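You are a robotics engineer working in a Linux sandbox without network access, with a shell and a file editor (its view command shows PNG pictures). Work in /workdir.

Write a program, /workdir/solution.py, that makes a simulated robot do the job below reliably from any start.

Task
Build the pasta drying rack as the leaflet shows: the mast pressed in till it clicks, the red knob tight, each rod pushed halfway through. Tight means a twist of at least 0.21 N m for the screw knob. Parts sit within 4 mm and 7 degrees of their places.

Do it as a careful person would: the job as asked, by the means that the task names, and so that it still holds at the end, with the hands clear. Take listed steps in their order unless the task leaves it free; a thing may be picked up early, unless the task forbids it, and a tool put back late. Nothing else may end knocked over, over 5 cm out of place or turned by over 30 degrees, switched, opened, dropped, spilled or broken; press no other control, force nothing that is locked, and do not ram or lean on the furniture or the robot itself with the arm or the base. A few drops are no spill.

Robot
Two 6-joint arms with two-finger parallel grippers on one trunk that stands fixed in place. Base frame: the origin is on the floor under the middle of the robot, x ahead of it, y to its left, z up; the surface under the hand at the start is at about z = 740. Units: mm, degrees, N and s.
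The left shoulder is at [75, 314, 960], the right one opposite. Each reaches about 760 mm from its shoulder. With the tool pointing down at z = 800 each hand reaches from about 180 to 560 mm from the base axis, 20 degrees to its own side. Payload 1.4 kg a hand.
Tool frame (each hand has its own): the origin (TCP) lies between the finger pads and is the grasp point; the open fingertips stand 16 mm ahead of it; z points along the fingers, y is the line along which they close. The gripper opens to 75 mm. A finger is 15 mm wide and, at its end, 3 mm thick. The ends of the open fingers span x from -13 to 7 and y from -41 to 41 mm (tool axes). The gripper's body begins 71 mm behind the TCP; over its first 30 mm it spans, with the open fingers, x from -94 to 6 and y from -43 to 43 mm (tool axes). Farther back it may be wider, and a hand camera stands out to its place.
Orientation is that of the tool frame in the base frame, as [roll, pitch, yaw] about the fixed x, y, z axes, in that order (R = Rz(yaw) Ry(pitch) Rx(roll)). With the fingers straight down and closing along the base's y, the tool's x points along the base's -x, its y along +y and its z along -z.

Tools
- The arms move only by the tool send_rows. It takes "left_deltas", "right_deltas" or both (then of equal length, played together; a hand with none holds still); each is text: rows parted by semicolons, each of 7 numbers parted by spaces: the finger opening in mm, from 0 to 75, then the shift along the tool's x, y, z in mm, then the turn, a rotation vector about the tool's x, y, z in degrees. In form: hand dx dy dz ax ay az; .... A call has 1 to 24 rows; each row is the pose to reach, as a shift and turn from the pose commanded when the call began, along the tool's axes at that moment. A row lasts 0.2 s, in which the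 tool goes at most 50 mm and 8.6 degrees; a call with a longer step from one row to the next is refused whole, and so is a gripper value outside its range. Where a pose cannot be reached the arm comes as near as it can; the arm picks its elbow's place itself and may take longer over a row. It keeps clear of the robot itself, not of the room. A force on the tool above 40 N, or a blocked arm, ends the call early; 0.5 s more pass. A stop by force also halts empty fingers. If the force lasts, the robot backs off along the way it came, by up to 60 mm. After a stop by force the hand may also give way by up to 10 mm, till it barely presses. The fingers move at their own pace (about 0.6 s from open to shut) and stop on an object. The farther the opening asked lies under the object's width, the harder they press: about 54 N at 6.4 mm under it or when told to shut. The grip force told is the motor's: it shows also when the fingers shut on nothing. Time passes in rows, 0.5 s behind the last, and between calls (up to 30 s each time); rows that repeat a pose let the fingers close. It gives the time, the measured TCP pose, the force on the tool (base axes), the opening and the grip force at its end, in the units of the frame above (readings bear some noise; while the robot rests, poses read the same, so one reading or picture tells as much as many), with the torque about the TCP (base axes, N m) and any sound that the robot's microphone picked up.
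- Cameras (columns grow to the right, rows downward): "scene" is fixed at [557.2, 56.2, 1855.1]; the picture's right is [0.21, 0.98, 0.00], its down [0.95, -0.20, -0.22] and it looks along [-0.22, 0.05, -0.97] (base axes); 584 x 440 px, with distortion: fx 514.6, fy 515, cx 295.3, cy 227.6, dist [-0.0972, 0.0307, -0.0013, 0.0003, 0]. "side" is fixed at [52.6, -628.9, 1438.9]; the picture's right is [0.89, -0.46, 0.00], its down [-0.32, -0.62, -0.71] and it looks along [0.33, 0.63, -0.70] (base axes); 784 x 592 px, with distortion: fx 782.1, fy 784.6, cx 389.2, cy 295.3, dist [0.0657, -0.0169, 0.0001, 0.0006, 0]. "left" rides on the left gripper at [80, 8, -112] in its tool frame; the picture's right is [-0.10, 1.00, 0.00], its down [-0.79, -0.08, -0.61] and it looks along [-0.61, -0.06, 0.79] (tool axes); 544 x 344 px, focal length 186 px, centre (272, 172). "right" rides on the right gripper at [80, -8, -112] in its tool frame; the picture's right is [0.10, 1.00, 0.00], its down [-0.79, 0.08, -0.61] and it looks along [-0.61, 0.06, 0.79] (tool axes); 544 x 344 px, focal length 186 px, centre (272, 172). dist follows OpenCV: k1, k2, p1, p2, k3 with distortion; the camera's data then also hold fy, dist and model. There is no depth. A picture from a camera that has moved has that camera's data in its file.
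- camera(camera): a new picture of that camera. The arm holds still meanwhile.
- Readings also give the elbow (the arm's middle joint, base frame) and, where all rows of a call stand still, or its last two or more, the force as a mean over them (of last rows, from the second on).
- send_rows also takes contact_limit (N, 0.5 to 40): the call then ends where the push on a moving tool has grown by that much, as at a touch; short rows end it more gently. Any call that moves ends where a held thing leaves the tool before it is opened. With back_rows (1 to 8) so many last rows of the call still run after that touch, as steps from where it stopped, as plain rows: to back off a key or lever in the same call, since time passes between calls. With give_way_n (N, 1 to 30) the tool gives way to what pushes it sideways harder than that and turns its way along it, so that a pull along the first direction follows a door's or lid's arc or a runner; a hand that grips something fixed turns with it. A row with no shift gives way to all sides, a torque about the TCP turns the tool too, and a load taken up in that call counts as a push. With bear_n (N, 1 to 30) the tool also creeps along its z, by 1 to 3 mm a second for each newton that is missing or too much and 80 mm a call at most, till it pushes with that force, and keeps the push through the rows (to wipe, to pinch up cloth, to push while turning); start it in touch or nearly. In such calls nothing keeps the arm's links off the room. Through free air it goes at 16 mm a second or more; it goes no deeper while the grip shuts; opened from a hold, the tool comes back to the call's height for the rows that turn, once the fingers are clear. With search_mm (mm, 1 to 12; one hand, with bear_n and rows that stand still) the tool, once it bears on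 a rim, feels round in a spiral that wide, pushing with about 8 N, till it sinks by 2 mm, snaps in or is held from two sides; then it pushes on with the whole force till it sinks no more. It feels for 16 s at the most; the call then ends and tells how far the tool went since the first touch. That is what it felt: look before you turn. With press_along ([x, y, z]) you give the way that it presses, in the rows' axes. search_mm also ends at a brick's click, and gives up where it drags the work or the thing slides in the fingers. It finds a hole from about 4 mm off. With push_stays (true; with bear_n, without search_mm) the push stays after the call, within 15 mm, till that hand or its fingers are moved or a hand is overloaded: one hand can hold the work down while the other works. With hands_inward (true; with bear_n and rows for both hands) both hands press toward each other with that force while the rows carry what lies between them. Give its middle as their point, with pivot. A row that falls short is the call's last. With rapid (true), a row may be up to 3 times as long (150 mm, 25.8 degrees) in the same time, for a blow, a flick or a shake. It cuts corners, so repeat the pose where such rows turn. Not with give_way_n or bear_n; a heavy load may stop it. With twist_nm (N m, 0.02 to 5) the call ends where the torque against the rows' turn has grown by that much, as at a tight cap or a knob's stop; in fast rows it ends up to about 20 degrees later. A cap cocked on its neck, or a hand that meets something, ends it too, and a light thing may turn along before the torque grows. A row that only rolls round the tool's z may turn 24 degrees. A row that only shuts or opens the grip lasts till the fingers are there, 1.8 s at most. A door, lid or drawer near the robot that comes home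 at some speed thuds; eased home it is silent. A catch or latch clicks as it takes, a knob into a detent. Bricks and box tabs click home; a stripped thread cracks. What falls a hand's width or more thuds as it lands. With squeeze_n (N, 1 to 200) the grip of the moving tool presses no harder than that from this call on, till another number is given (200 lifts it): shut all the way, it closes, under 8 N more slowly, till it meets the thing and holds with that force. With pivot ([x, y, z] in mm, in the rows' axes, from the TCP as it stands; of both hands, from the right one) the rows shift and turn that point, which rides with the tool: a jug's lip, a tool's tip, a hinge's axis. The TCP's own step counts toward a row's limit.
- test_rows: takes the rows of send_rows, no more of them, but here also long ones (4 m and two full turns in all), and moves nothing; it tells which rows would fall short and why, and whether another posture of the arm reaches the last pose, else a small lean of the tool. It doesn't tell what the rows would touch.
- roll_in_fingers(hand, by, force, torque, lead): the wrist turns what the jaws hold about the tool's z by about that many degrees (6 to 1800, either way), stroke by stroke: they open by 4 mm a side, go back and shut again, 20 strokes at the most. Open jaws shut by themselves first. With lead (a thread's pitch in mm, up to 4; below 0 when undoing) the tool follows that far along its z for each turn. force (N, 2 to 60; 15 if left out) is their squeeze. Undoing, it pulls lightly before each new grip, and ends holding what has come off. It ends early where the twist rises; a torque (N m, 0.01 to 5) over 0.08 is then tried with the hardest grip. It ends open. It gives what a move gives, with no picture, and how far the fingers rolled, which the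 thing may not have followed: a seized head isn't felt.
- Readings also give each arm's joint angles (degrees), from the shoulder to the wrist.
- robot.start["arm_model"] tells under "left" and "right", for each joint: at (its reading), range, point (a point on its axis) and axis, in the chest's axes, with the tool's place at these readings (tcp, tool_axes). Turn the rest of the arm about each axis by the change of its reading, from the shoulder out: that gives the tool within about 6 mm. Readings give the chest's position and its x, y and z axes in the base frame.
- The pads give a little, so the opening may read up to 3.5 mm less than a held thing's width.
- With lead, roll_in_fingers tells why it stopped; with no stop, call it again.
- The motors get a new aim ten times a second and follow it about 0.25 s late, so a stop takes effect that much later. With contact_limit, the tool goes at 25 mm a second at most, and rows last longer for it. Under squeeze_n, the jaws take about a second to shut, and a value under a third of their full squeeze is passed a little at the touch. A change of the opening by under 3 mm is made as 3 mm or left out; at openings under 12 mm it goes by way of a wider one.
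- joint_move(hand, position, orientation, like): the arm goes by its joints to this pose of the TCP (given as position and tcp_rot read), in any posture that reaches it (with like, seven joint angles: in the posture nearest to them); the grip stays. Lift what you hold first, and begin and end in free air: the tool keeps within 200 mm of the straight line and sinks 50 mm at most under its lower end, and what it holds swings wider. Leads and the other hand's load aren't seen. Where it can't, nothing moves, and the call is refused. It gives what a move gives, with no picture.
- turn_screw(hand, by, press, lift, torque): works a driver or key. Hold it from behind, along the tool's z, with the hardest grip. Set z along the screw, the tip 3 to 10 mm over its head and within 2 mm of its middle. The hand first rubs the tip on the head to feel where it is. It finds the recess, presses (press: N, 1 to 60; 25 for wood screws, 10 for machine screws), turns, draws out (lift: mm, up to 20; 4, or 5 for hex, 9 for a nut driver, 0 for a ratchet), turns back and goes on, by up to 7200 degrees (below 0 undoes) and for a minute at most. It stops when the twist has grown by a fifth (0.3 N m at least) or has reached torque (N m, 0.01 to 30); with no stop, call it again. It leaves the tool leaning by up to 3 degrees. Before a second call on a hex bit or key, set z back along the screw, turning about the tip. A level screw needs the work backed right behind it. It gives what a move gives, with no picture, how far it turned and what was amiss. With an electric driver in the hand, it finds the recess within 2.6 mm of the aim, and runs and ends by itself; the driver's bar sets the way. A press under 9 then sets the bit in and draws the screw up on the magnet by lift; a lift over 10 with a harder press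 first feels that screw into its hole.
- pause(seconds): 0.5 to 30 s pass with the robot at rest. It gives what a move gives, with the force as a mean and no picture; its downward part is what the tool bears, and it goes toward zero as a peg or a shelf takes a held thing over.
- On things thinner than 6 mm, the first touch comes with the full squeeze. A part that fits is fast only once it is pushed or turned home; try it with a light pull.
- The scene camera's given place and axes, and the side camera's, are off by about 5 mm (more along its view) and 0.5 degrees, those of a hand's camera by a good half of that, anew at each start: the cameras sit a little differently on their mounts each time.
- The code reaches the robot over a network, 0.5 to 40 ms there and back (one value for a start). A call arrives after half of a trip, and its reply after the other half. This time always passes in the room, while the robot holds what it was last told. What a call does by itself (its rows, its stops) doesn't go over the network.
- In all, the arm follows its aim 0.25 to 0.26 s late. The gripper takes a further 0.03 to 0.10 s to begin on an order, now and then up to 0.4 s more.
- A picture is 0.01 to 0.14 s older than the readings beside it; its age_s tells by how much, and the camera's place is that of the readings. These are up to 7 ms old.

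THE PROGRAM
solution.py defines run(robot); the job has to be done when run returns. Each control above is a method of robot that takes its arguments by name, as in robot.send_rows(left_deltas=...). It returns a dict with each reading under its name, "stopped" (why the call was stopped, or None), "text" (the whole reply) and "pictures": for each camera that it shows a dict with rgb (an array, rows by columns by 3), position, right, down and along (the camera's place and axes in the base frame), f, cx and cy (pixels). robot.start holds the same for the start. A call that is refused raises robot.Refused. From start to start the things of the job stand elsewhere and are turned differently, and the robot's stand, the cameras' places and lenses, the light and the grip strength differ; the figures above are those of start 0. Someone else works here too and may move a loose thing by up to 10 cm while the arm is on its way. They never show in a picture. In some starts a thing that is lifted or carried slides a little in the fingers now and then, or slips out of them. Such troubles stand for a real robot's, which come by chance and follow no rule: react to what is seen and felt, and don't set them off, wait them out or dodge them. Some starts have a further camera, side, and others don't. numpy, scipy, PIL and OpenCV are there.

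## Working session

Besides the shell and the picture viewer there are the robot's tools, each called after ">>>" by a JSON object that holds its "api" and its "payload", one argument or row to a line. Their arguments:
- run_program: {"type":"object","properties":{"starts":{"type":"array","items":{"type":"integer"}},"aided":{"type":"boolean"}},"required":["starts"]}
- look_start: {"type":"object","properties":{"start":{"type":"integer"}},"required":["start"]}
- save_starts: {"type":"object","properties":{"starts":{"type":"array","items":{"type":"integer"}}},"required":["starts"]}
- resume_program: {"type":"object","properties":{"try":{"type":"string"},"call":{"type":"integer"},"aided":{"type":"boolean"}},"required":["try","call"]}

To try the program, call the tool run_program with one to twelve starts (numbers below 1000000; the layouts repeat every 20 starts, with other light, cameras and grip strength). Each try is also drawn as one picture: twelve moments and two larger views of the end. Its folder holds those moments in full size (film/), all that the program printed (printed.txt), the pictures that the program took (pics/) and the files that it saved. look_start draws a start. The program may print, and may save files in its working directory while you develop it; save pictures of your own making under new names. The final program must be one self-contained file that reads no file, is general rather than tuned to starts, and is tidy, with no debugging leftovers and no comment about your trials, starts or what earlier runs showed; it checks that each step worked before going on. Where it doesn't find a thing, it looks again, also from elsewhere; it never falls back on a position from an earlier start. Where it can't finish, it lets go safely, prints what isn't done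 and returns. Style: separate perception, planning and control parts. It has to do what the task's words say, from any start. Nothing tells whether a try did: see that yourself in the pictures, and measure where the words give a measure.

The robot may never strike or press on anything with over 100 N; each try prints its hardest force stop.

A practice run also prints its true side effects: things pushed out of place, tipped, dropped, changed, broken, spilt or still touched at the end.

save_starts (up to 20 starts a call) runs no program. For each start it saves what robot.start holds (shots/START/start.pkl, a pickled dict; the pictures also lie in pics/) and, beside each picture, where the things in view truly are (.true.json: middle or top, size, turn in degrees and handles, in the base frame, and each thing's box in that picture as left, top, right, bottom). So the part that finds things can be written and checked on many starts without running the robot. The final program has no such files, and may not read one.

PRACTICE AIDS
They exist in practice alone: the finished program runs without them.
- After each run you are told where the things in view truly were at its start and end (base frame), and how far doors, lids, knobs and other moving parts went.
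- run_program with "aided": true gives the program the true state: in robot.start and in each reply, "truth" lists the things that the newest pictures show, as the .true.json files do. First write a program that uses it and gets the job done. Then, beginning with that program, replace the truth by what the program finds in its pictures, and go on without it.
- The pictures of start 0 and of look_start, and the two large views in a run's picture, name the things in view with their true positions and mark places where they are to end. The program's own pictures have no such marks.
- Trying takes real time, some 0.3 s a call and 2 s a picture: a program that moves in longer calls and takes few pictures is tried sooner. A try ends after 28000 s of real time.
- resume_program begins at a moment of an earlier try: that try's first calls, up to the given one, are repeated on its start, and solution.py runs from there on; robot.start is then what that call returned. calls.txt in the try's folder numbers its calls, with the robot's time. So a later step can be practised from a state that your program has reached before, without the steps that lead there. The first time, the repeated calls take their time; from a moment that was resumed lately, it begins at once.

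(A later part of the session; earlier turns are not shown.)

```bash
cd /workdir && cat src/e_*.py harness.py build.py dev.py tmp/e4.py tmp/fake.py py
```

```text
# =====================================================================================
# Perception: finding parts that lie on the table
# =====================================================================================

CELL = 3.0
WHOLE_TABLE = (90.0, -850.0), (1080.0, 850.0)
LYING_SIGMA = np.array([6, 6, 0.15, 0.1, 0.1, 8])


@functools.cache
def probes(lie):
    """Points round a lying part's footprint, just inside and just outside it, in sectors: (sector, point, xy)."""
    half = int(lie.size[:2].max() / 2) + 12
    footprint = np.zeros((2 * half + 1, 2 * half + 1), np.uint8)
    for solid in SHAPES[lie.kind].solids:
        corners = np.round(place(lie.pose, solid.corners)[:, :2] + half).astype(np.int32)
        cv2.fillConvexPoly(footprint, cv2.convexHull(corners), 1)
    rings = []
    for image, gap in ((footprint, 3.5), (1 - footprint, 5.0)):
        ring = np.argwhere(np.abs(cv2.distanceTransform(image, cv2.DIST_L2, 5) - gap - 0.5) <= 0.5)[:, ::-1] - half
        length, width = lie.size[:2] / 2
        at_end = np.abs(ring[:, 0]) - length > np.abs(ring[:, 1]) - width - 1
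        quarter = 2 + (ring[:, 0] > 0) + 2 * (ring[:, 1] > 0)
        sector = np.where(at_end, ring[:, 0] > 0, quarter)
        if lie.kind == "mast":
            sector = np.where(np.abs(ring[:, 0]) > length - 32, ring[:, 0] > 0, quarter)
        members = [ring[sector == k] for k in range(6)]
        members = [m[np.argsort(np.arctan2(*(m - m.mean(0) * 0.5).T))] for m in members]
        rings.append(np.array([m[((np.arange(6) + 0.5) * len(m) / 6).astype(int)] for m in members]))
    return rings


class TopView:
    """A picture laid flat at several heights over a part of the table, less what known things hide."""

    def __init__(self, picture, known, window=WHOLE_TABLE):
        self.picture, self.known, self.origin = picture, list(known), np.array(window[0])
        self.grid = np.stack(np.meshgrid(*(np.arange(low, high, CELL) for low, high in zip(*window)), indexing="ij"), -1)
        coarse = np.stack(np.meshgrid(*(np.arange(1.0, size, 3) for size in picture.size)), -1)
        eye, spots = picture.pose[:3, 3], picture.on_plane(coarse, TABLE_Z)
        spots = eye + unit(spots - eye) * np.minimum(np.linalg.norm(spots - eye, axis=1), 2500)[:, None]
        small = [body for body in known if body.kind != "leaflet"]
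        masks = hidden(eye, spots, picture.screens + [b for b in known if b.kind == "leaflet"], 3), hidden(eye, spots, small, 1)
        self.screened, self.taken = (cv2.resize(mask.reshape(coarse.shape[:2]).astype(np.float32), tuple(picture.size))
                                     for mask in masks)
        self._pixels = {}

    def flat(self, image, height):
        if height not in self._pixels:
            pixels, inside = self.picture.project(np.dstack([self.grid, np.full(self.grid.shape[:2], height)]))
            self._pixels[height] = np.where(inside[..., None], pixels, -9).astype(np.float32)
        return cv2.remap(image, self._pixels[height], None, cv2.INTER_LINEAR)

    def mat(self):
        return self.flat(self.picture.likeness(MAT) * (1 - self.screened), TABLE_Z)

    def table_span(self):
        """The least and the greatest x and y of the largest stretch of table top; None if there is none."""
        mat = cv2.morphologyEx((self.mat() > 0.6).astype(np.uint8), cv2.MORPH_OPEN, np.ones((7, 7)))
        labels = cv2.connectedComponents(cv2.dilate(mat | (self.flat(self.screened, TABLE_Z) > 0.5), np.ones((9, 9))))[1]
        if not mat.any():
            return None
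        cells = np.argwhere(mat & (labels == np.bincount(labels[mat > 0]).argmax()))
        return self.origin + CELL * np.percentile(cells, (0.05, 99.95), axis=0)

    def leaflet(self, table):
        """The leaflet, by its white sheet with the table top before it and beside it; None if it doesn't show."""
        mat, paper = (self.picture.likeness(material) * (1 - self.screened) for material in (MAT, MARBLE))
        pad, across = 100, np.linspace(-200, 200, 21)
        floor, sheet = np.pad(self.flat(mat - paper, TABLE_Z), pad), np.pad(self.flat(paper - mat, TABLE_Z + 10), pad)
        cells = np.argwhere((np.roll(floor, 3, 0) > 0.4) & (np.roll(sheet, -4, 0) > 0.3))
        cells = cells[self.origin[0] + CELL * (cells[:, 0] - pad) < table[1, 0] - 90]
        best = 0.9, None
        for yaw in np.arange(-30, 31, 1.5) if len(cells) else ():
            def mean(image, ahead, aside):
                spots = np.stack(np.broadcast_arrays(ahead, aside), -1) @ rot_z(yaw)[:2, :2].T
                return image[tuple((cells[:, None] + np.round(spots / CELL).astype(int)).transpose(2, 0, 1))].mean(1)
            score = mean(floor, -7, across) + mean(sheet, 13, across) + 0.3 * mean(floor, 8, np.array([-240, -224, 224, 240]))
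            if score.max() > best[0]:
                best = score.max(), shift(*self.origin + CELL * (cells[score.argmax()] - pad), TABLE_Z) @ rot_z(yaw)
        return None if best[1] is None else Body("leaflet", best[1] @ rot_y(30))

    def candidates(self, lie, count):
        """The places and turns at which the lie fits the colours best: (score, x, y, yaw)."""
        like = self.picture.likeness(SHAPES[lie.kind].material) * (1 - self.screened) * (1 - self.taken)
        low, middle, high = (self.flat(like, height) for height in lie.heights)
        unseen = 1 - self.flat(1 - self.screened, lie.heights[1])
        inside = cv2.GaussianBlur(middle, (0, 0), 0.4) + 0.3 * unseen
        outside = np.minimum(low, high) + 0.15 * unseen
        likely = cv2.dilate(middle, np.ones((7, 7) if lie.size[1] > 20 and lie.size[2] > 10 else (3, 3))) > 0.5
        likely &= cv2.blur(self.mat(), (int(lie.size[1] / CELL) + 25,) * 2) > 0.08
        cells = np.argwhere(likely)
        if not len(cells):
            return []
        pad = int(lie.size[:2].max() / CELL)
        inside, outside = np.pad(inside, pad), np.pad(outside, pad)
        strides = np.array([inside.shape[1], 1])
        index, inside, outside = (cells + pad) @ strides, inside.ravel(), outside.ravel()
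        best, best_yaw = np.zeros(len(cells)), np.zeros(len(cells))
        for yaw in np.arange(0, max(lie.period, 1), min(15, 540 / lie.size[0])):
            within, without = (np.round(ring @ rot_z(yaw)[:2, :2].T / CELL).astype(int) @ strides for ring in probes(lie))
            hopeful = np.flatnonzero(inside[index[:, None] + within[:, 3]].mean(1) > 0.45)
            at = index[hopeful, None, None]
            sectors = inside[at + within].mean(2) - outside[at + without].mean(2)
            score = 0.65 * sectors.mean(1) + 0.35 * sectors.min(1)
            better = score > best[hopeful]
            best[hopeful[better]], best_yaw[hopeful[better]] = score[better], yaw
        found, places = [], self.origin + cells * CELL
        while len(found) < count and best.max() > 0.52:
            k = best.argmax()
            found.append((best[k], *places[k], best_yaw[k]))
            off = np.abs((places - places[k]) @ rot_z(best_yaw[k])[:2, :2])
            best[(off < lie.size[:2] / 2 + 8).all(1)] = 0
        return found

    def check(self, lie, pose):
        """Fits one candidate to the edges. Gives it, and how well its edges were found."""
        estimator, body = Estimator(), Body(lie.kind, pose)
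        estimator.restart(body, pose, LYING_SIGMA, axes=shift(*body.middle))
        picture = self.picture.frozen()
        reach = int(np.clip(5 * picture.focal[0] / np.linalg.norm(body.middle - picture.pose[:3, 3]), 3, 8))
        edges = estimator.fit([picture], [body], self.known, (reach, 2))[0]
        share, count = edges.support()
        whole = Edges(picture.bare(), [body]).outline.sum()
        holes = edges.misses(0.7)[1][edges.inner] > 0.06
        share *= min(1, count / max(0.6 * whole, 8))
        return body.at(body.pose), share, holes.mean() if len(holes) > 3 else 0.8, self._filling(body)

    def _filling(self, body):
        """How well the body's colour fills its outline and how far the table top shows round it."""
        picture, eye = self.picture, self.picture.pose[:3, 3]
        corners = picture.project(place(body.pose, body.shape.corners))[0]
        low, high = np.maximum(corners.min(0) - 6, 0), np.minimum(corners.max(0) + 6, picture.size)
        if (high - low).min() < 3:
            return 0.0
        stride = max(1.0, np.sqrt(np.prod(high - low) / 4000))
        pixels = np.stack(np.meshgrid(*(np.arange(a, b, stride) for a, b in zip(low, high))), -1)
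        covered = hidden(eye, eye + 3000 * unit(picture.rays(pixels)), [body], 0).reshape(pixels.shape[:2]).astype(np.uint8)
        near, far = (cv2.dilate(covered, np.ones((n, n))) for n in (3, 7))
        plain = 1 - np.maximum(lookup(self.screened, pixels), lookup(self.taken, pixels))
        alike, mat = (lookup(picture.likeness(material), pixels) for material in (body.shape.material, MAT))
        holed = np.maximum(alike, 0.8 * (1 - mat) * ramp(lookup(picture.light, pixels), 4.2, 3.8))
        shares = [(like * area * plain).sum() / ((area * plain).sum() + 1)
                  for like, area in ((holed, covered), (np.maximum(mat, 0.5 * (1 - alike)), far - near))]
        return shares[0] * shares[1]


def overlap(a, b):
    """Whether two bodies take up the same room."""
    for one, other in ((a, b), (b, a)):
        points = np.vstack([solid.middle + (solid.corners - solid.middle) * share for solid in one.shape.solids
                            for share in np.linspace(0, 0.9, 10)])
        points = place(inverse(other.pose) @ one.pose, points)
        if min(solid.clearance(points).min() for solid in other.shape.solids) < -3:
            return True
    return False


def find_parts(picture, kinds, known, window=WHOLE_TABLE, any_lie=False):
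    """Finds as many as it can of the kinds, which may repeat. Gives (body, lie) for each."""
    kinds, found = list(kinds), []
    while kinds:
        view, offers = TopView(picture, known + [body for body, _ in found], window), []
        for lie in LIES:
            if lie.kind in kinds and (lie.usual or any_lie):
                for score, *spot in view.candidates(lie, kinds.count(lie.kind) + 1):
                    body, share, holes, filling = view.check(lie, lie.at(*spot))
                    note('   offer', lie.kind, lie.usual, body.middle, np.array([score, share, holes, filling]), level=2)  # dev
                    if share > 0.8 and holes > 0.72 and filling > 0.55:
                        offers.append((score + share + filling + 0.3 * holes + 0.05 * lie.usual, body, lie))
        before = len(found)
        for _, body, lie in sorted(offers, key=lambda offer: -offer[0]):
            if body.kind in kinds and not any(overlap(body, other) for other in known + [b for b, _ in found]):
                kinds.remove(body.kind)
                found.append((body, lie))
        if len(found) == before:
            break
    return found


# ---- development harness (not part of the final program) ----
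import builtins, pickle, traceback, time, os, io, sys
np.set_printoptions(precision=2, suppress=True, linewidth=220, formatter={'float': lambda v: '%.2f' % v})
class _Dev:
    log = None; robot = None; calls = []; traces = []; level = 1; pics = True; n = 0; t = 0; start = None
def note(*a, level=1):
    if level <= _Dev.level:
        builtins.print('%4d %6.1f' % (_Dev.n, _Dev.t), *[('%.2f' % v if isinstance(v, float) else str(v).replace('np.float64', '')) for v in a], file=_Dev.log or sys.stdout, flush=True)
def show(edges, estimator):
    p = edges.picture; name = getattr(p, 'tag', 'x')
    if len(edges):
        note('  pic', name, 'sup %.2f/%d' % edges.support(), ' '.join('%s:%.2f/%d' % (b.kind[:5], *edges.support(b)) for b in edges.bodies if edges.support(b)[1] > 5 and edges.support(b)[0] < .8))
    if _Dev.pics:
        s = 2; im = cv2.resize((255 * (p.rgb / 255) ** 0.75).astype(np.uint8)[:, :, ::-1], None, fx=s, fy=s, interpolation=cv2.INTER_CUBIC)
        if len(edges):
            trust = edges.misses(0.7)[1]
            for u, o, w in zip(p.project(edges.points())[0], edges.outline, trust):
                cv2.circle(im, tuple(np.round(((u + 0.5) * s - 0.5) * 16).astype(int)), 12, (0, 0, 255) if o and w < .1 else (0, 255, 255) if o else (255, 0, 255), -1, cv2.LINE_AA, 4)
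        os.makedirs('fit', exist_ok=True); cv2.imwrite('fit/%s.jpg' % name, im, [1, 88])
def trace(arm, start, wanted, free):
    _Dev.traces.append((_Dev.n, arm.side, start, wanted, arm.hand.motors, arm.aim, arm.ways, free, arm.held and arm.held.kind, arm.carrying(arm.hand.angles)))
class _Robot:
    def __init__(s, robot): s.r = robot; s.start = robot.start; s.Refused = robot.Refused
    def __getattr__(s, name):
        def call(**k):
            o = getattr(s.r, name)(**k); _Dev.n += 1; _Dev.t = o.get('t', _Dev.t); _Dev.calls.append((name, k, o))
            if o.get('stopped') or 'short' in o['text']: note('!!', ' | '.join(l for l in o['text'].split('\n') if 'stop' in l or 'short' in l))
            for l in o['text'].split('\n'):
                if any(w in l for w in ('sound', 'heard', 'click', 'thud', 'crack')): note('SOUND', l, [k for k in o if not k.startswith(('left', 'right', 'chest'))])
            return o
        return call
_picture = Rig.picture
def _tagged(self, name, data=None):
    p = _picture(self, name, data); p.tag = '%04d_%s' % (_Dev.n, name); return p
Rig.picture = _tagged
def _shared():
    return {**{'shape' + k: v for k, v in SHAPES.items()}, **{'lie%d' % k: v for k, v in enumerate(LIES)}, 'stand': STAND}
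def save_state(job, name):
    ids = {id(v): k for k, v in _shared().items()}
    class P(pickle.Pickler):
        def persistent_id(s, o):
            if isinstance(o, _Robot) or type(o).__name__ == 'Replay': return 'robot'
            if isinstance(o, type) and globals().get(o.__name__) is o: return 'class:' + o.__name__
            return ids.get(id(o))
    with open('state_%s.pkl' % name, 'wb') as f: P(f).dump((job, _Dev.n))
    note('STATE', name, 'call', _Dev.n)
def load_state(path, robot):
    table = {**_shared(), 'robot': robot}
    class U(pickle.Unpickler):
        def persistent_load(s, k): return globals()[k[6:]] if k.startswith('class:') else table[k]
    job, _Dev.n = U(open(path, 'rb')).load(); return job
def dev_run(robot, main):
    _Dev.log = open('log.txt', 'w'); t = time.process_time(); w = time.time()
    try: main(_Robot(robot))
    except BaseException: note(traceback.format_exc()); builtins.print('CRASH', traceback.format_exc()[-300:])
    note('END cpu %.0f real %.0f' % (time.process_time() - t, time.time() - w))
    pickle.dump((robot.start, _Dev.calls), open('log.pkl', 'wb')); pickle.dump(_Dev.traces, open('traces.pkl', 'wb'))
"""build.py final | dev [experiment.py]"""
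import glob,sys,re
def source(dev):
    lines=''.join(open(f).read() for f in sorted(glob.glob('/workdir/src/[a-y]_*.py'))).split('\n')
    if dev: return '\n'.join(l for l in lines if not l.endswith('# final only'))+open('/workdir/harness.py').read()
    return '\n'.join(l.replace('  # final only','') for l in lines if not l.endswith(('# dev','# dev only')))
if __name__=='__main__':
    s=source(sys.argv[1]=='dev')
    if sys.argv[1]=='dev':
        s+=open(sys.argv[2]).read() if len(sys.argv)>2 else '\nmain=run\n'
        s+='\ndef run(robot): dev_run(robot, main)\n'
    compile(s,'solution.py','exec'); open('/workdir/solution.py','w').write(s); print(len(s.split('\n')),'lines')
import glob,pickle,json,sys,os
import numpy as np
np.set_printoptions(precision=2,suppress=True,linewidth=220)
import build
_src=build.source(True); open('/workdir/tmp/_all.py','w').write(_src); G={'__name__':'sol'}; exec(compile(_src,'/workdir/tmp/_all.py','exec'),G)
globals().update({k:v for k,v in G.items() if not k.startswith('__')}); Dev=G['_Dev']
NAMES={'marble foot':'foot','rack mast':'mast','short cross block':'short block','medium cross block':'medium block','long cross block':'long block','square spacer':'spacer','round collar':'collar','screw knob':'knob','drying rod':'rod','rod rest':'rest'}
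def truth_bodies(things):
    out=[]
    for t in things:
        k=NAMES.get(t['name'])
        if k not in SHAPES: continue
        P=shift(*t['centre'])@rot_z(t['yaw'])
        if t['tilt']>45: P=P@rot_x(-90)
        out.append(Body(k,P@shift(*-SHAPES[k].middle)))
    return out
def overlay(pic,bodies,scale=3,colour=(0,255,255),img=None,others=()):
    im=img if img is not None else cv2.resize((255*(pic.rgb/255)**0.75).astype(np.uint8)[:,:,::-1],None,fx=scale,fy=scale,interpolation=cv2.INTER_CUBIC)
    e=Edges(pic,bodies,others)
    for u,o in zip(e.pixels,e.outline):
        cv2.circle(im,tuple(np.round(((u+0.5)*scale-0.5)*16).astype(int)),int(6+3*scale),colour if o else (255,0,255),-1,cv2.LINE_AA,4)
    return im
def grid(ims,n,out='/workdir/tmp/a.png'):
    H=max(i.shape[0] for i in ims); W=max(i.shape[1] for i in ims)
    ims=[cv2.copyMakeBorder(i,0,H-i.shape[0],0,W-i.shape[1],0) for i in ims]
    while len(ims)%n: ims.append(ims[0]*0)
    cv2.imwrite(out,np.vstack([np.hstack(ims[i:i+n]) for i in range(0,len(ims),n)]))
def read_pose(o,h):
    T=shift(*o[h+'_position']); T[:3,:3]=Rotation.from_euler('xyz',o[h+'_tcp_rot'],degrees=True).as_matrix(); return T
def walk(run):
    st,log=pickle.load(open(f'/workdir/runs/{run}/log.pkl','rb')); cur=dict(st); out=[]
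    for n,k,o in log:
        cur=dict(cur); cur.update(o); out.append((n,k,cur))
    return st,out
def main(robot):
    w=Worker(robot); w.survey(); save_state(w,'survey'); b=w.bench; _Dev.level=2
    note('missing',b.missing,'table',b.table.ravel())
    foot,mast=b.loose('foot')[0],b.loose('mast')[0]
    dest=into_socket(foot); plan=best_plan([b.room(a,other_arm=False) for a in w.arms],mast,dest); note(plan.score,plan.side,plan.grip[:3,3],plan.grip[:3,2])
    arm=w.take(mast,plan); hand=arm.hand
    def goal(z): return foot.pose@shift(0,0,FOOT_HEIGHT+z)@rot_z(90*plan.variant)
    def tool(z): return goal(z)@inverse(mast.offset)
    def rel(): return difference(inverse(goal(0))@mast.pose,np.eye(4))
    w.go(arm,hand.angles_for(tool(35)))
    W=w.watch(arm,goal(0)[:3,3],EZ,[foot,mast.at(goal(8))],hand.angles_for(np.array([tool(z) for z in (8,-22)])))
    w.inspect(arm,*W); note('rel',rel())
    arm.line(tool(8),.4); tip=mast.offset[:3,3]
    for k in range(2):
        note(arm.trim(tool(5),tip,(.6,.6,1.5,1.5,1.5,1.5)),rel()); w.inspect(arm,*W); note('rel',rel(),np.sqrt(np.diag(w.estimator.doubt(mast,foot))))
    note(arm.trim(tool(4),tip,(.6,.6,1.5,1.5,1.5,1.5)),rel()); save_state(w,'over')
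    for z in (-2,-8,-14,-20,-24):
        arm.line(tool(z),.15,free=False); note(z,'rel',rel(),arm.lag)
        if rel()[2]>z+3: break
    w.inspect(arm,*W); note('rel',rel())
    if rel()[2]>-3:
        down=hand.pose[:3,:3].T@-EZ
        r=arm.send([arm.aim]*2,bear_n=10,search_mm=4,press_along=list(down)); note(r['text']); arm.anchor(); w.inspect(arm,*W); note('rel',rel())
    for F in (3,6,10,15,20,25,30):
        arm.follow([hand.angles_for(tool(rel()[2]-1))],push=lambda q:arm.lead(q,-EZ*F,tip),rest=3); note('F',F,'rel',rel(),w.rig.readings[arm.side+'_contact_force'],arm.lag)
        if 'click' in _Dev.calls[-1][2]['text']: break
    arm.slacken(); w.inspect(arm,*W); note('rel',rel()); save_state(w,'in')
    w.park(w.rig.other(arm))
    arm.line(shift(-70,0,0)@hand.pose,.3,push=lambda q:arm.lead(q,np.array([-8.,0,3]))); note('dragged',hand.pose[:3,3],arm.lag)
    w.let_go(arm); arm.line(hand.pose@shift(0,0,-50))
# kinematics-only dry run with start pictures: catches coding errors before a real try
from dev import *
import time
s=int(sys.argv[1]); st=pickle.load(open(f'shots/{s}/start.pkl','rb'))
class R:
    start=st; Refused=Exception
w=Worker(R()); Dev.pics=False; b=w.bench
p=w.rig.picture('scene',st['pictures']['scene']); b.map_table(p); b.search(p)
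for h in ('left','right'): b.observe(pictures=[w.rig.picture(h,st['pictures'][h])])
foot,mast=b.loose('foot')[0],b.loose('mast')[0]; t=time.time()
dest=into_socket(foot); plan=best_plan([b.room(a,other_arm=False) for a in w.arms],mast,dest); print(plan,time.time()-t)
a=w.arms[0]; t=time.time(); print(b.room(a).path(a.hand.angles,a.hand.angles_for(shift(0,0,45)@mast.pose@plan.grip),50),time.time()-t)
for a in w.arms: print(b.room(a).clearance(FOLDED,75),b.room(a).path(a.hand.angles,FOLDED,75))
t=time.time(); print(viewpoint(b.room(a),a.camera.offset,foot.middle+(0,0,15),EZ,[foot,mast.at(foot.pose@shift(0,0,38))]),time.time()-t)
#!/bin/bash
cd /workdir; OMP_NUM_THREADS=1 OPENBLAS_NUM_THREADS=1 PYTHONPATH=/workdir:$PYTHONPATH exec python3 "$@"
```

View /workdir/start0/pics/000_side.png

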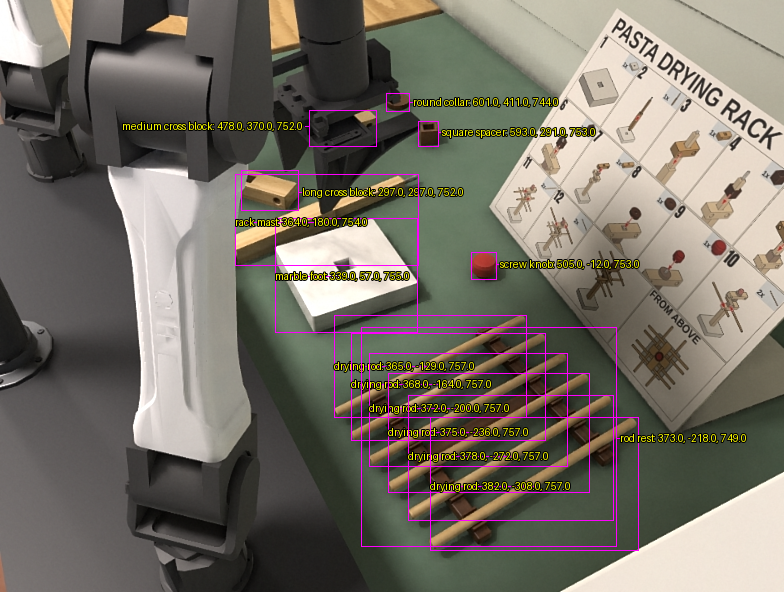

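```bash
cd /workdir && ls runs runs/010_start0 && cat runs/010_start0/log.txt | cut -c1-220 | tail -80; cat tmp/p1.py tmp/p3.py
```

```text
runs:
002_start4
003_start0
004_start0
004_start17
005_start0
006_start0
006_start8
007_start0
008_start0
009_start0
010_start0
010_start8

runs/010_start0:
calls.txt
film
film.png
fit
log.pkl
log.txt
pics
printed.txt
solution.py
state_in.pkl
state_over.pkl
state_survey.pkl
traces.pkl
   3    7.0 found spacer [596.71 283.34 753.00] True
   3    7.0 found spacer [341.09 430.87 753.00] True
   3    7.0 found long block [302.34 287.13 752.00] True
   3    7.0 found rod [384.90 -278.66 757.00] True
   3    7.0 found rod [374.23 -171.26 757.00] True
   3    7.0 found rod [371.09 -135.40 757.00] True
   3    7.0 found knob [509.49 -20.15 753.00] True
   3    7.0 found rod [387.90 -314.44 757.00] True
   3    7.0 found rod [377.45 -207.15 757.00] True
   3    7.0 found mast [368.43 172.86 754.00] True
   3    7.0 found foot [342.98 49.53 755.00] True
   3    7.0 found rod [380.92 -242.86 757.00] True
   3    7.0   pic 0003_scene sup 0.99/1223 
   4    7.0   pic 0004_side sup 0.30/284 rod:0.06/71 rod:0.48/27 rod:0.23/92 rod:0.65/40 rod:0.40/50
   4    7.0 poor 1 strays []
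   6   14.3   pic 0006_left sup 0.99/583 
   6   14.3 found medium block [477.99 363.59 752.00] True
   6   14.3   pic 0006_left sup 1.00/80 
   8   18.1   pic 0008_left sup 1.00/516 
  10   21.7   pic 0010_left sup 0.99/267 
  13   28.6   pic 0013_right sup 0.95/731 foot:0.58/67
  15   31.9   pic 0015_right sup 0.94/653 foot:0.67/94
  17   35.5   pic 0017_right sup 1.00/361 
  18   39.0 STATE survey call 18
  18   39.0 missing [] table [159.00 -553.00 852.00 656.00]
  18   39.0 -3.43 left [-7.31 -0.00 154.07] [0.97 0.00 -0.26]
  20   42.9   pic 0020_left sup 0.97/410 
  22   46.3     trim 0 [1.04 0.17 0.83 -0.04 -0.06 0.17]
  23   47.1     trim 1 [-0.34 -1.68 0.36 0.64 -0.21 -0.80]
  24   47.9     trim 2 [-0.20 -0.72 0.06 0.85 -0.25 -0.82]
  24   47.9 at grip [0.25 0.93 -0.08 -0.85 0.25 0.82]
  25   49.0 grip width 27.50 28.00
  27   50.8   pic 0027_left sup 0.95/429 rod:0.71/35
  27   50.8 in hand [0.29 0.23 -1.97 0.00 0.04 -0.02] [((0.9622641509433962), 53)]
  32   62.5   pic 0031_left sup 0.95/177 
  32   62.5   pic 0032_right sup 0.92/513 foot:0.75/85
  32   62.5 in hand [1.59 0.51 -1.80 -1.06 -0.05 -0.15] [((0.8518518518518519), 54), ((0.8), 95)]
  32   62.5 rel [-3.81 4.54 33.01 -0.03 0.45 1.77]
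  33   64.7     trim 0 [-0.98 -1.37 -2.80 -0.27 0.34 -0.38]
  34   65.4     trim 1 [-0.82 0.26 -0.19 0.11 0.46 0.24]
  35   66.2     trim 2 [-1.30 0.58 -0.69 0.22 0.74 0.45]
  36   66.9     trim 3 [0.09 -0.56 -0.10 0.02 0.18 0.15]
  36   66.9 True [-0.55 -0.11 5.10 0.18 -0.01 -0.15]
  38   66.9   pic 0037_left sup 0.97/317 
  38   66.9   pic 0038_right sup 0.93/513 foot:0.77/79
  38   66.9 in hand [-0.19 0.10 0.85 -0.02 -0.37 -0.04] [((0.8909090909090909), 55), ((0.8235294117647058), 102)]
  38   66.9 rel [0.77 -0.02 5.85 0.01 -0.49 -0.19] [0.36 0.30 0.23 0.12 0.14 0.32]
  38   66.9     trim 0 [0.05 0.77 -0.85 0.49 -0.02 0.19]
  39   68.3     trim 1 [0.54 0.31 -0.58 0.32 -0.20 0.03]
  39   68.3 True [0.33 -0.53 5.58 -0.18 -0.33 -0.03]
  41   68.3   pic 0040_left sup 0.98/322 
  41   68.3   pic 0041_right sup 0.92/514 foot:0.76/79 rod:0.79/14
  41   68.3 in hand [-0.13 -0.02 0.07 -0.04 -0.07 -0.02] [((0.9629629629629629), 54), ((0.8235294117647058), 102)]
  41   68.3 rel [0.35 -0.47 5.56 -0.28 -0.41 0.02] [0.34 0.27 0.21 0.12 0.13 0.31]
  41   68.3     trim 0 [0.49 0.33 -1.55 0.40 -0.30 -0.02]
  42   69.7     trim 1 [1.36 0.62 -1.01 0.08 -0.50 -0.15]
  43   70.5     trim 2 [-0.08 0.15 -0.32 -0.11 -0.20 -0.24]
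  43   70.5 True [0.15 0.09 4.32 -0.20 0.10 0.24]
  43   70.5 STATE over call 43
  44   72.0 -2 rel [-0.92 0.90 -2.87 0.16 0.16 0.07] [0.13 0.38 0.44 -1.46 2.00 0.28]
  45   73.5 -8 rel [0.61 1.77 -3.61 0.36 -0.31 0.23] [-0.30 1.15 0.37 -1.00 1.78 -0.08]
  47   73.5   pic 0046_left sup 0.96/334 
  47   73.5   pic 0047_right sup 0.93/506 foot:0.78/80
  47   73.5 in hand [-0.32 -0.54 0.33 0.36 0.01 -0.07] [((0.9272727272727272), 55), ((0.8404255319148937), 94)]
  47   73.5 rel [0.67 0.55 -3.95 0.02 -0.28 -0.03]
  48   75.5 F 3 rel [0.65 -0.86 -4.44 -0.03 -0.21 -0.29] [0.4, 1.1, 4.2] [-0.50 0.65 1.08 1.54 -2.15 0.21]
  49   76.9 F 6 rel [-2.47 -0.09 -13.01 0.17 0.83 0.21] [0.7, -1.1, 1.7] [-0.19 1.05 1.07 2.55 -2.55 -1.35]
  50   78.2 F 10 rel [-2.07 0.02 -18.97 0.48 0.57 0.31] [0.9, 0.1, 7.6] [0.25 2.36 1.49 5.03 -3.02 -1.14]
  51   79.5 F 15 rel [-0.27 -0.08 -18.23 -0.19 -0.26 0.26] [-0.5, 1.8, 15.6] [0.10 3.85 1.87 6.78 -6.81 -0.38]
  52   80.9 SOUND heard: snap ['stopped', 'text', 't', 'heard', 'pictures']
  52   80.9 F 20 rel [0.42 -0.70 -18.43 -0.17 0.02 -0.36] [-3.4, 0.5, 18.2] [-0.11 4.77 3.47 9.71 -11.62 -0.14]
  53   82.2 F 25 rel [1.27 -5.37 -21.27 -0.70 -0.19 -0.38] [3.6, 1.6, 22.7] [0.01 5.30 4.93 12.37 -14.86 -0.72]
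  54   83.5 F 30 rel [2.14 -5.88 -20.96 -0.69 -0.33 -0.61] [-4.1, 1.2, 30.2] [0.19 7.18 4.84 14.31 -18.00 0.40]
  57   85.0   pic 0056_left sup 0.96/384 
  57   85.0   pic 0057_right sup 0.96/510 foot:0.79/82
  57   85.0 in hand [-0.11 -0.42 1.54 0.20 -0.44 -0.09] [((0.8727272727272727), 55), ((1.0), 92)]
  57   85.0 rel [-0.10 0.68 -22.11 -0.46 -0.09 0.48]
  57   85.0 STATE in call 57
  59   92.5 dragged [269.36 55.59 906.44] [-1.61 -1.34 1.35 2.31 5.56 -3.29]
  62   97.4 END cpu 13 real 133
from dev import *
import time
# how good is each step for a rack at (x,y,yaw), any grip assumed pickable
H={h:Hand(h) for h in ('left','right')}
def rack(x,y,yaw,n):
    foot=Body('foot',shift(x,y,740)@rot_z(yaw)); mast=Body('mast',foot.pose@shift(0,0,8))
    return [foot,mast]+[Body(k,mast.pose@shift(0,0,SEATS[i])@rot_z(90*(i==2))) for i,k in enumerate(STACK)][:n]
def gr(kind,lim=(-40,45)):
    b=Body(kind,[l for l in LIES if l.kind==kind][0].at(400,0,0)); g=Grips(b); t=np.degrees(np.arctan2(-(b.pose@g.poses)[:,2,0],-(b.pose@g.poses)[:,2,2])); k=(t>=lim[0])&(t<=lim[1]+.1)
    if kind in('collar','knob','spacer'): k&=np.arange(len(k))<len(k)/(4 if kind=='spacer' else 24)
    return b,g.poses[k],g.widths[k],-g.drawbacks[k],t[k]
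env=furniture([(150,-600),(900,600)])+[STAND]
def ev(h,bodies,kind,dest,lim=(-40,45)):
    b,P,W,w,t=gr(kind,lim); p=best_delivery(Room(H[h],env+bodies),b,P,W,w,dest)
    if p is None: return '   ----   '
    i=[np.allclose(p.grip,q) for q in P].index(True); return '%4.0f t%3.0f %d'%(p.score,t[i],dest.poses.shape[1]-p.reached)
for x,y in ((280,0),(330,-50),(330,0),(330,60),(380,-50),(380,0),(380,60),(430,0),(430,60)):
  for yaw in (-15,0,15,45,75,90,105):
    t0=time.time(); R=rack(x,y,yaw,7); out=[ev('left',R[:1],'mast',into_socket(R[0]))]
    for lv in (0,1,2,4,5):
        out.append(ev('left',R[:2+lv],STACK[lv],onto_mast(R[1],lv,{0:(0,180),2:(90,270),4:(0,180),1:range(0,360,90),5:range(0,360,15)}[lv],R)))
    out.append('|'); rods=[]
    for lv in (0,2,4):
        for end in (1,-1):
            hole=rod_hole(R[2+lv],end); out.append(ev('right',R+rods,'rod',through_hole([hole],R+rods))); rods.append(Body('rod',hole@shift(0,0,-130)))
    print(x,y,'%2d'%yaw,*out,'%.1fs'%(time.time()-t0))
from dev import *
H={h:Hand(h) for h in ('left','right')}
for s in range(20):
    T={}
    for f in glob.glob(f'shots/{s}/pics/*.true.json'):
        for t in json.load(open(f))['things']: T[(t['name'],tuple(np.round(t['centre'])))]=t
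    B=truth_bodies(T.values()); st=pickle.load(open(f'shots/{s}/start.pkl','rb'))
    d=st['pictures']['scene']; pic=Picture(Frame(given_pose(d)),d,colour_cast(d['rgb'])); span=TopView(pic,[]).table_span()
    env=furniture(span)+[STAND]; row=[]
    for b in B:
        if b.kind=='rod rest': continue
        if b.kind=='foot': f=b; continue
        g=Grips(b); m=[pick_merits(Room(H[h],env+[x for x in B if x is not b]),b.pose,g).max() for h in H]
        if b.kind=='knob': kn=(b.middle[:2].round(),np.round(m))
        if max(m)<-8: row.append('%s(%d,%d) r%d %d/%d'%(b.kind[:5],*b.middle[:2],np.hypot(b.middle[0]-60,abs(b.middle[1])-300),*m))
    print(s,len(B),'front',int(span[0,0]),'foot',f.middle[:2].round(),'knob',*kn,'rods y<',int(max(place(b.pose,b.shape.corners)[:,1].max() for b in B if b.kind.startswith('rod'))),*row)
```

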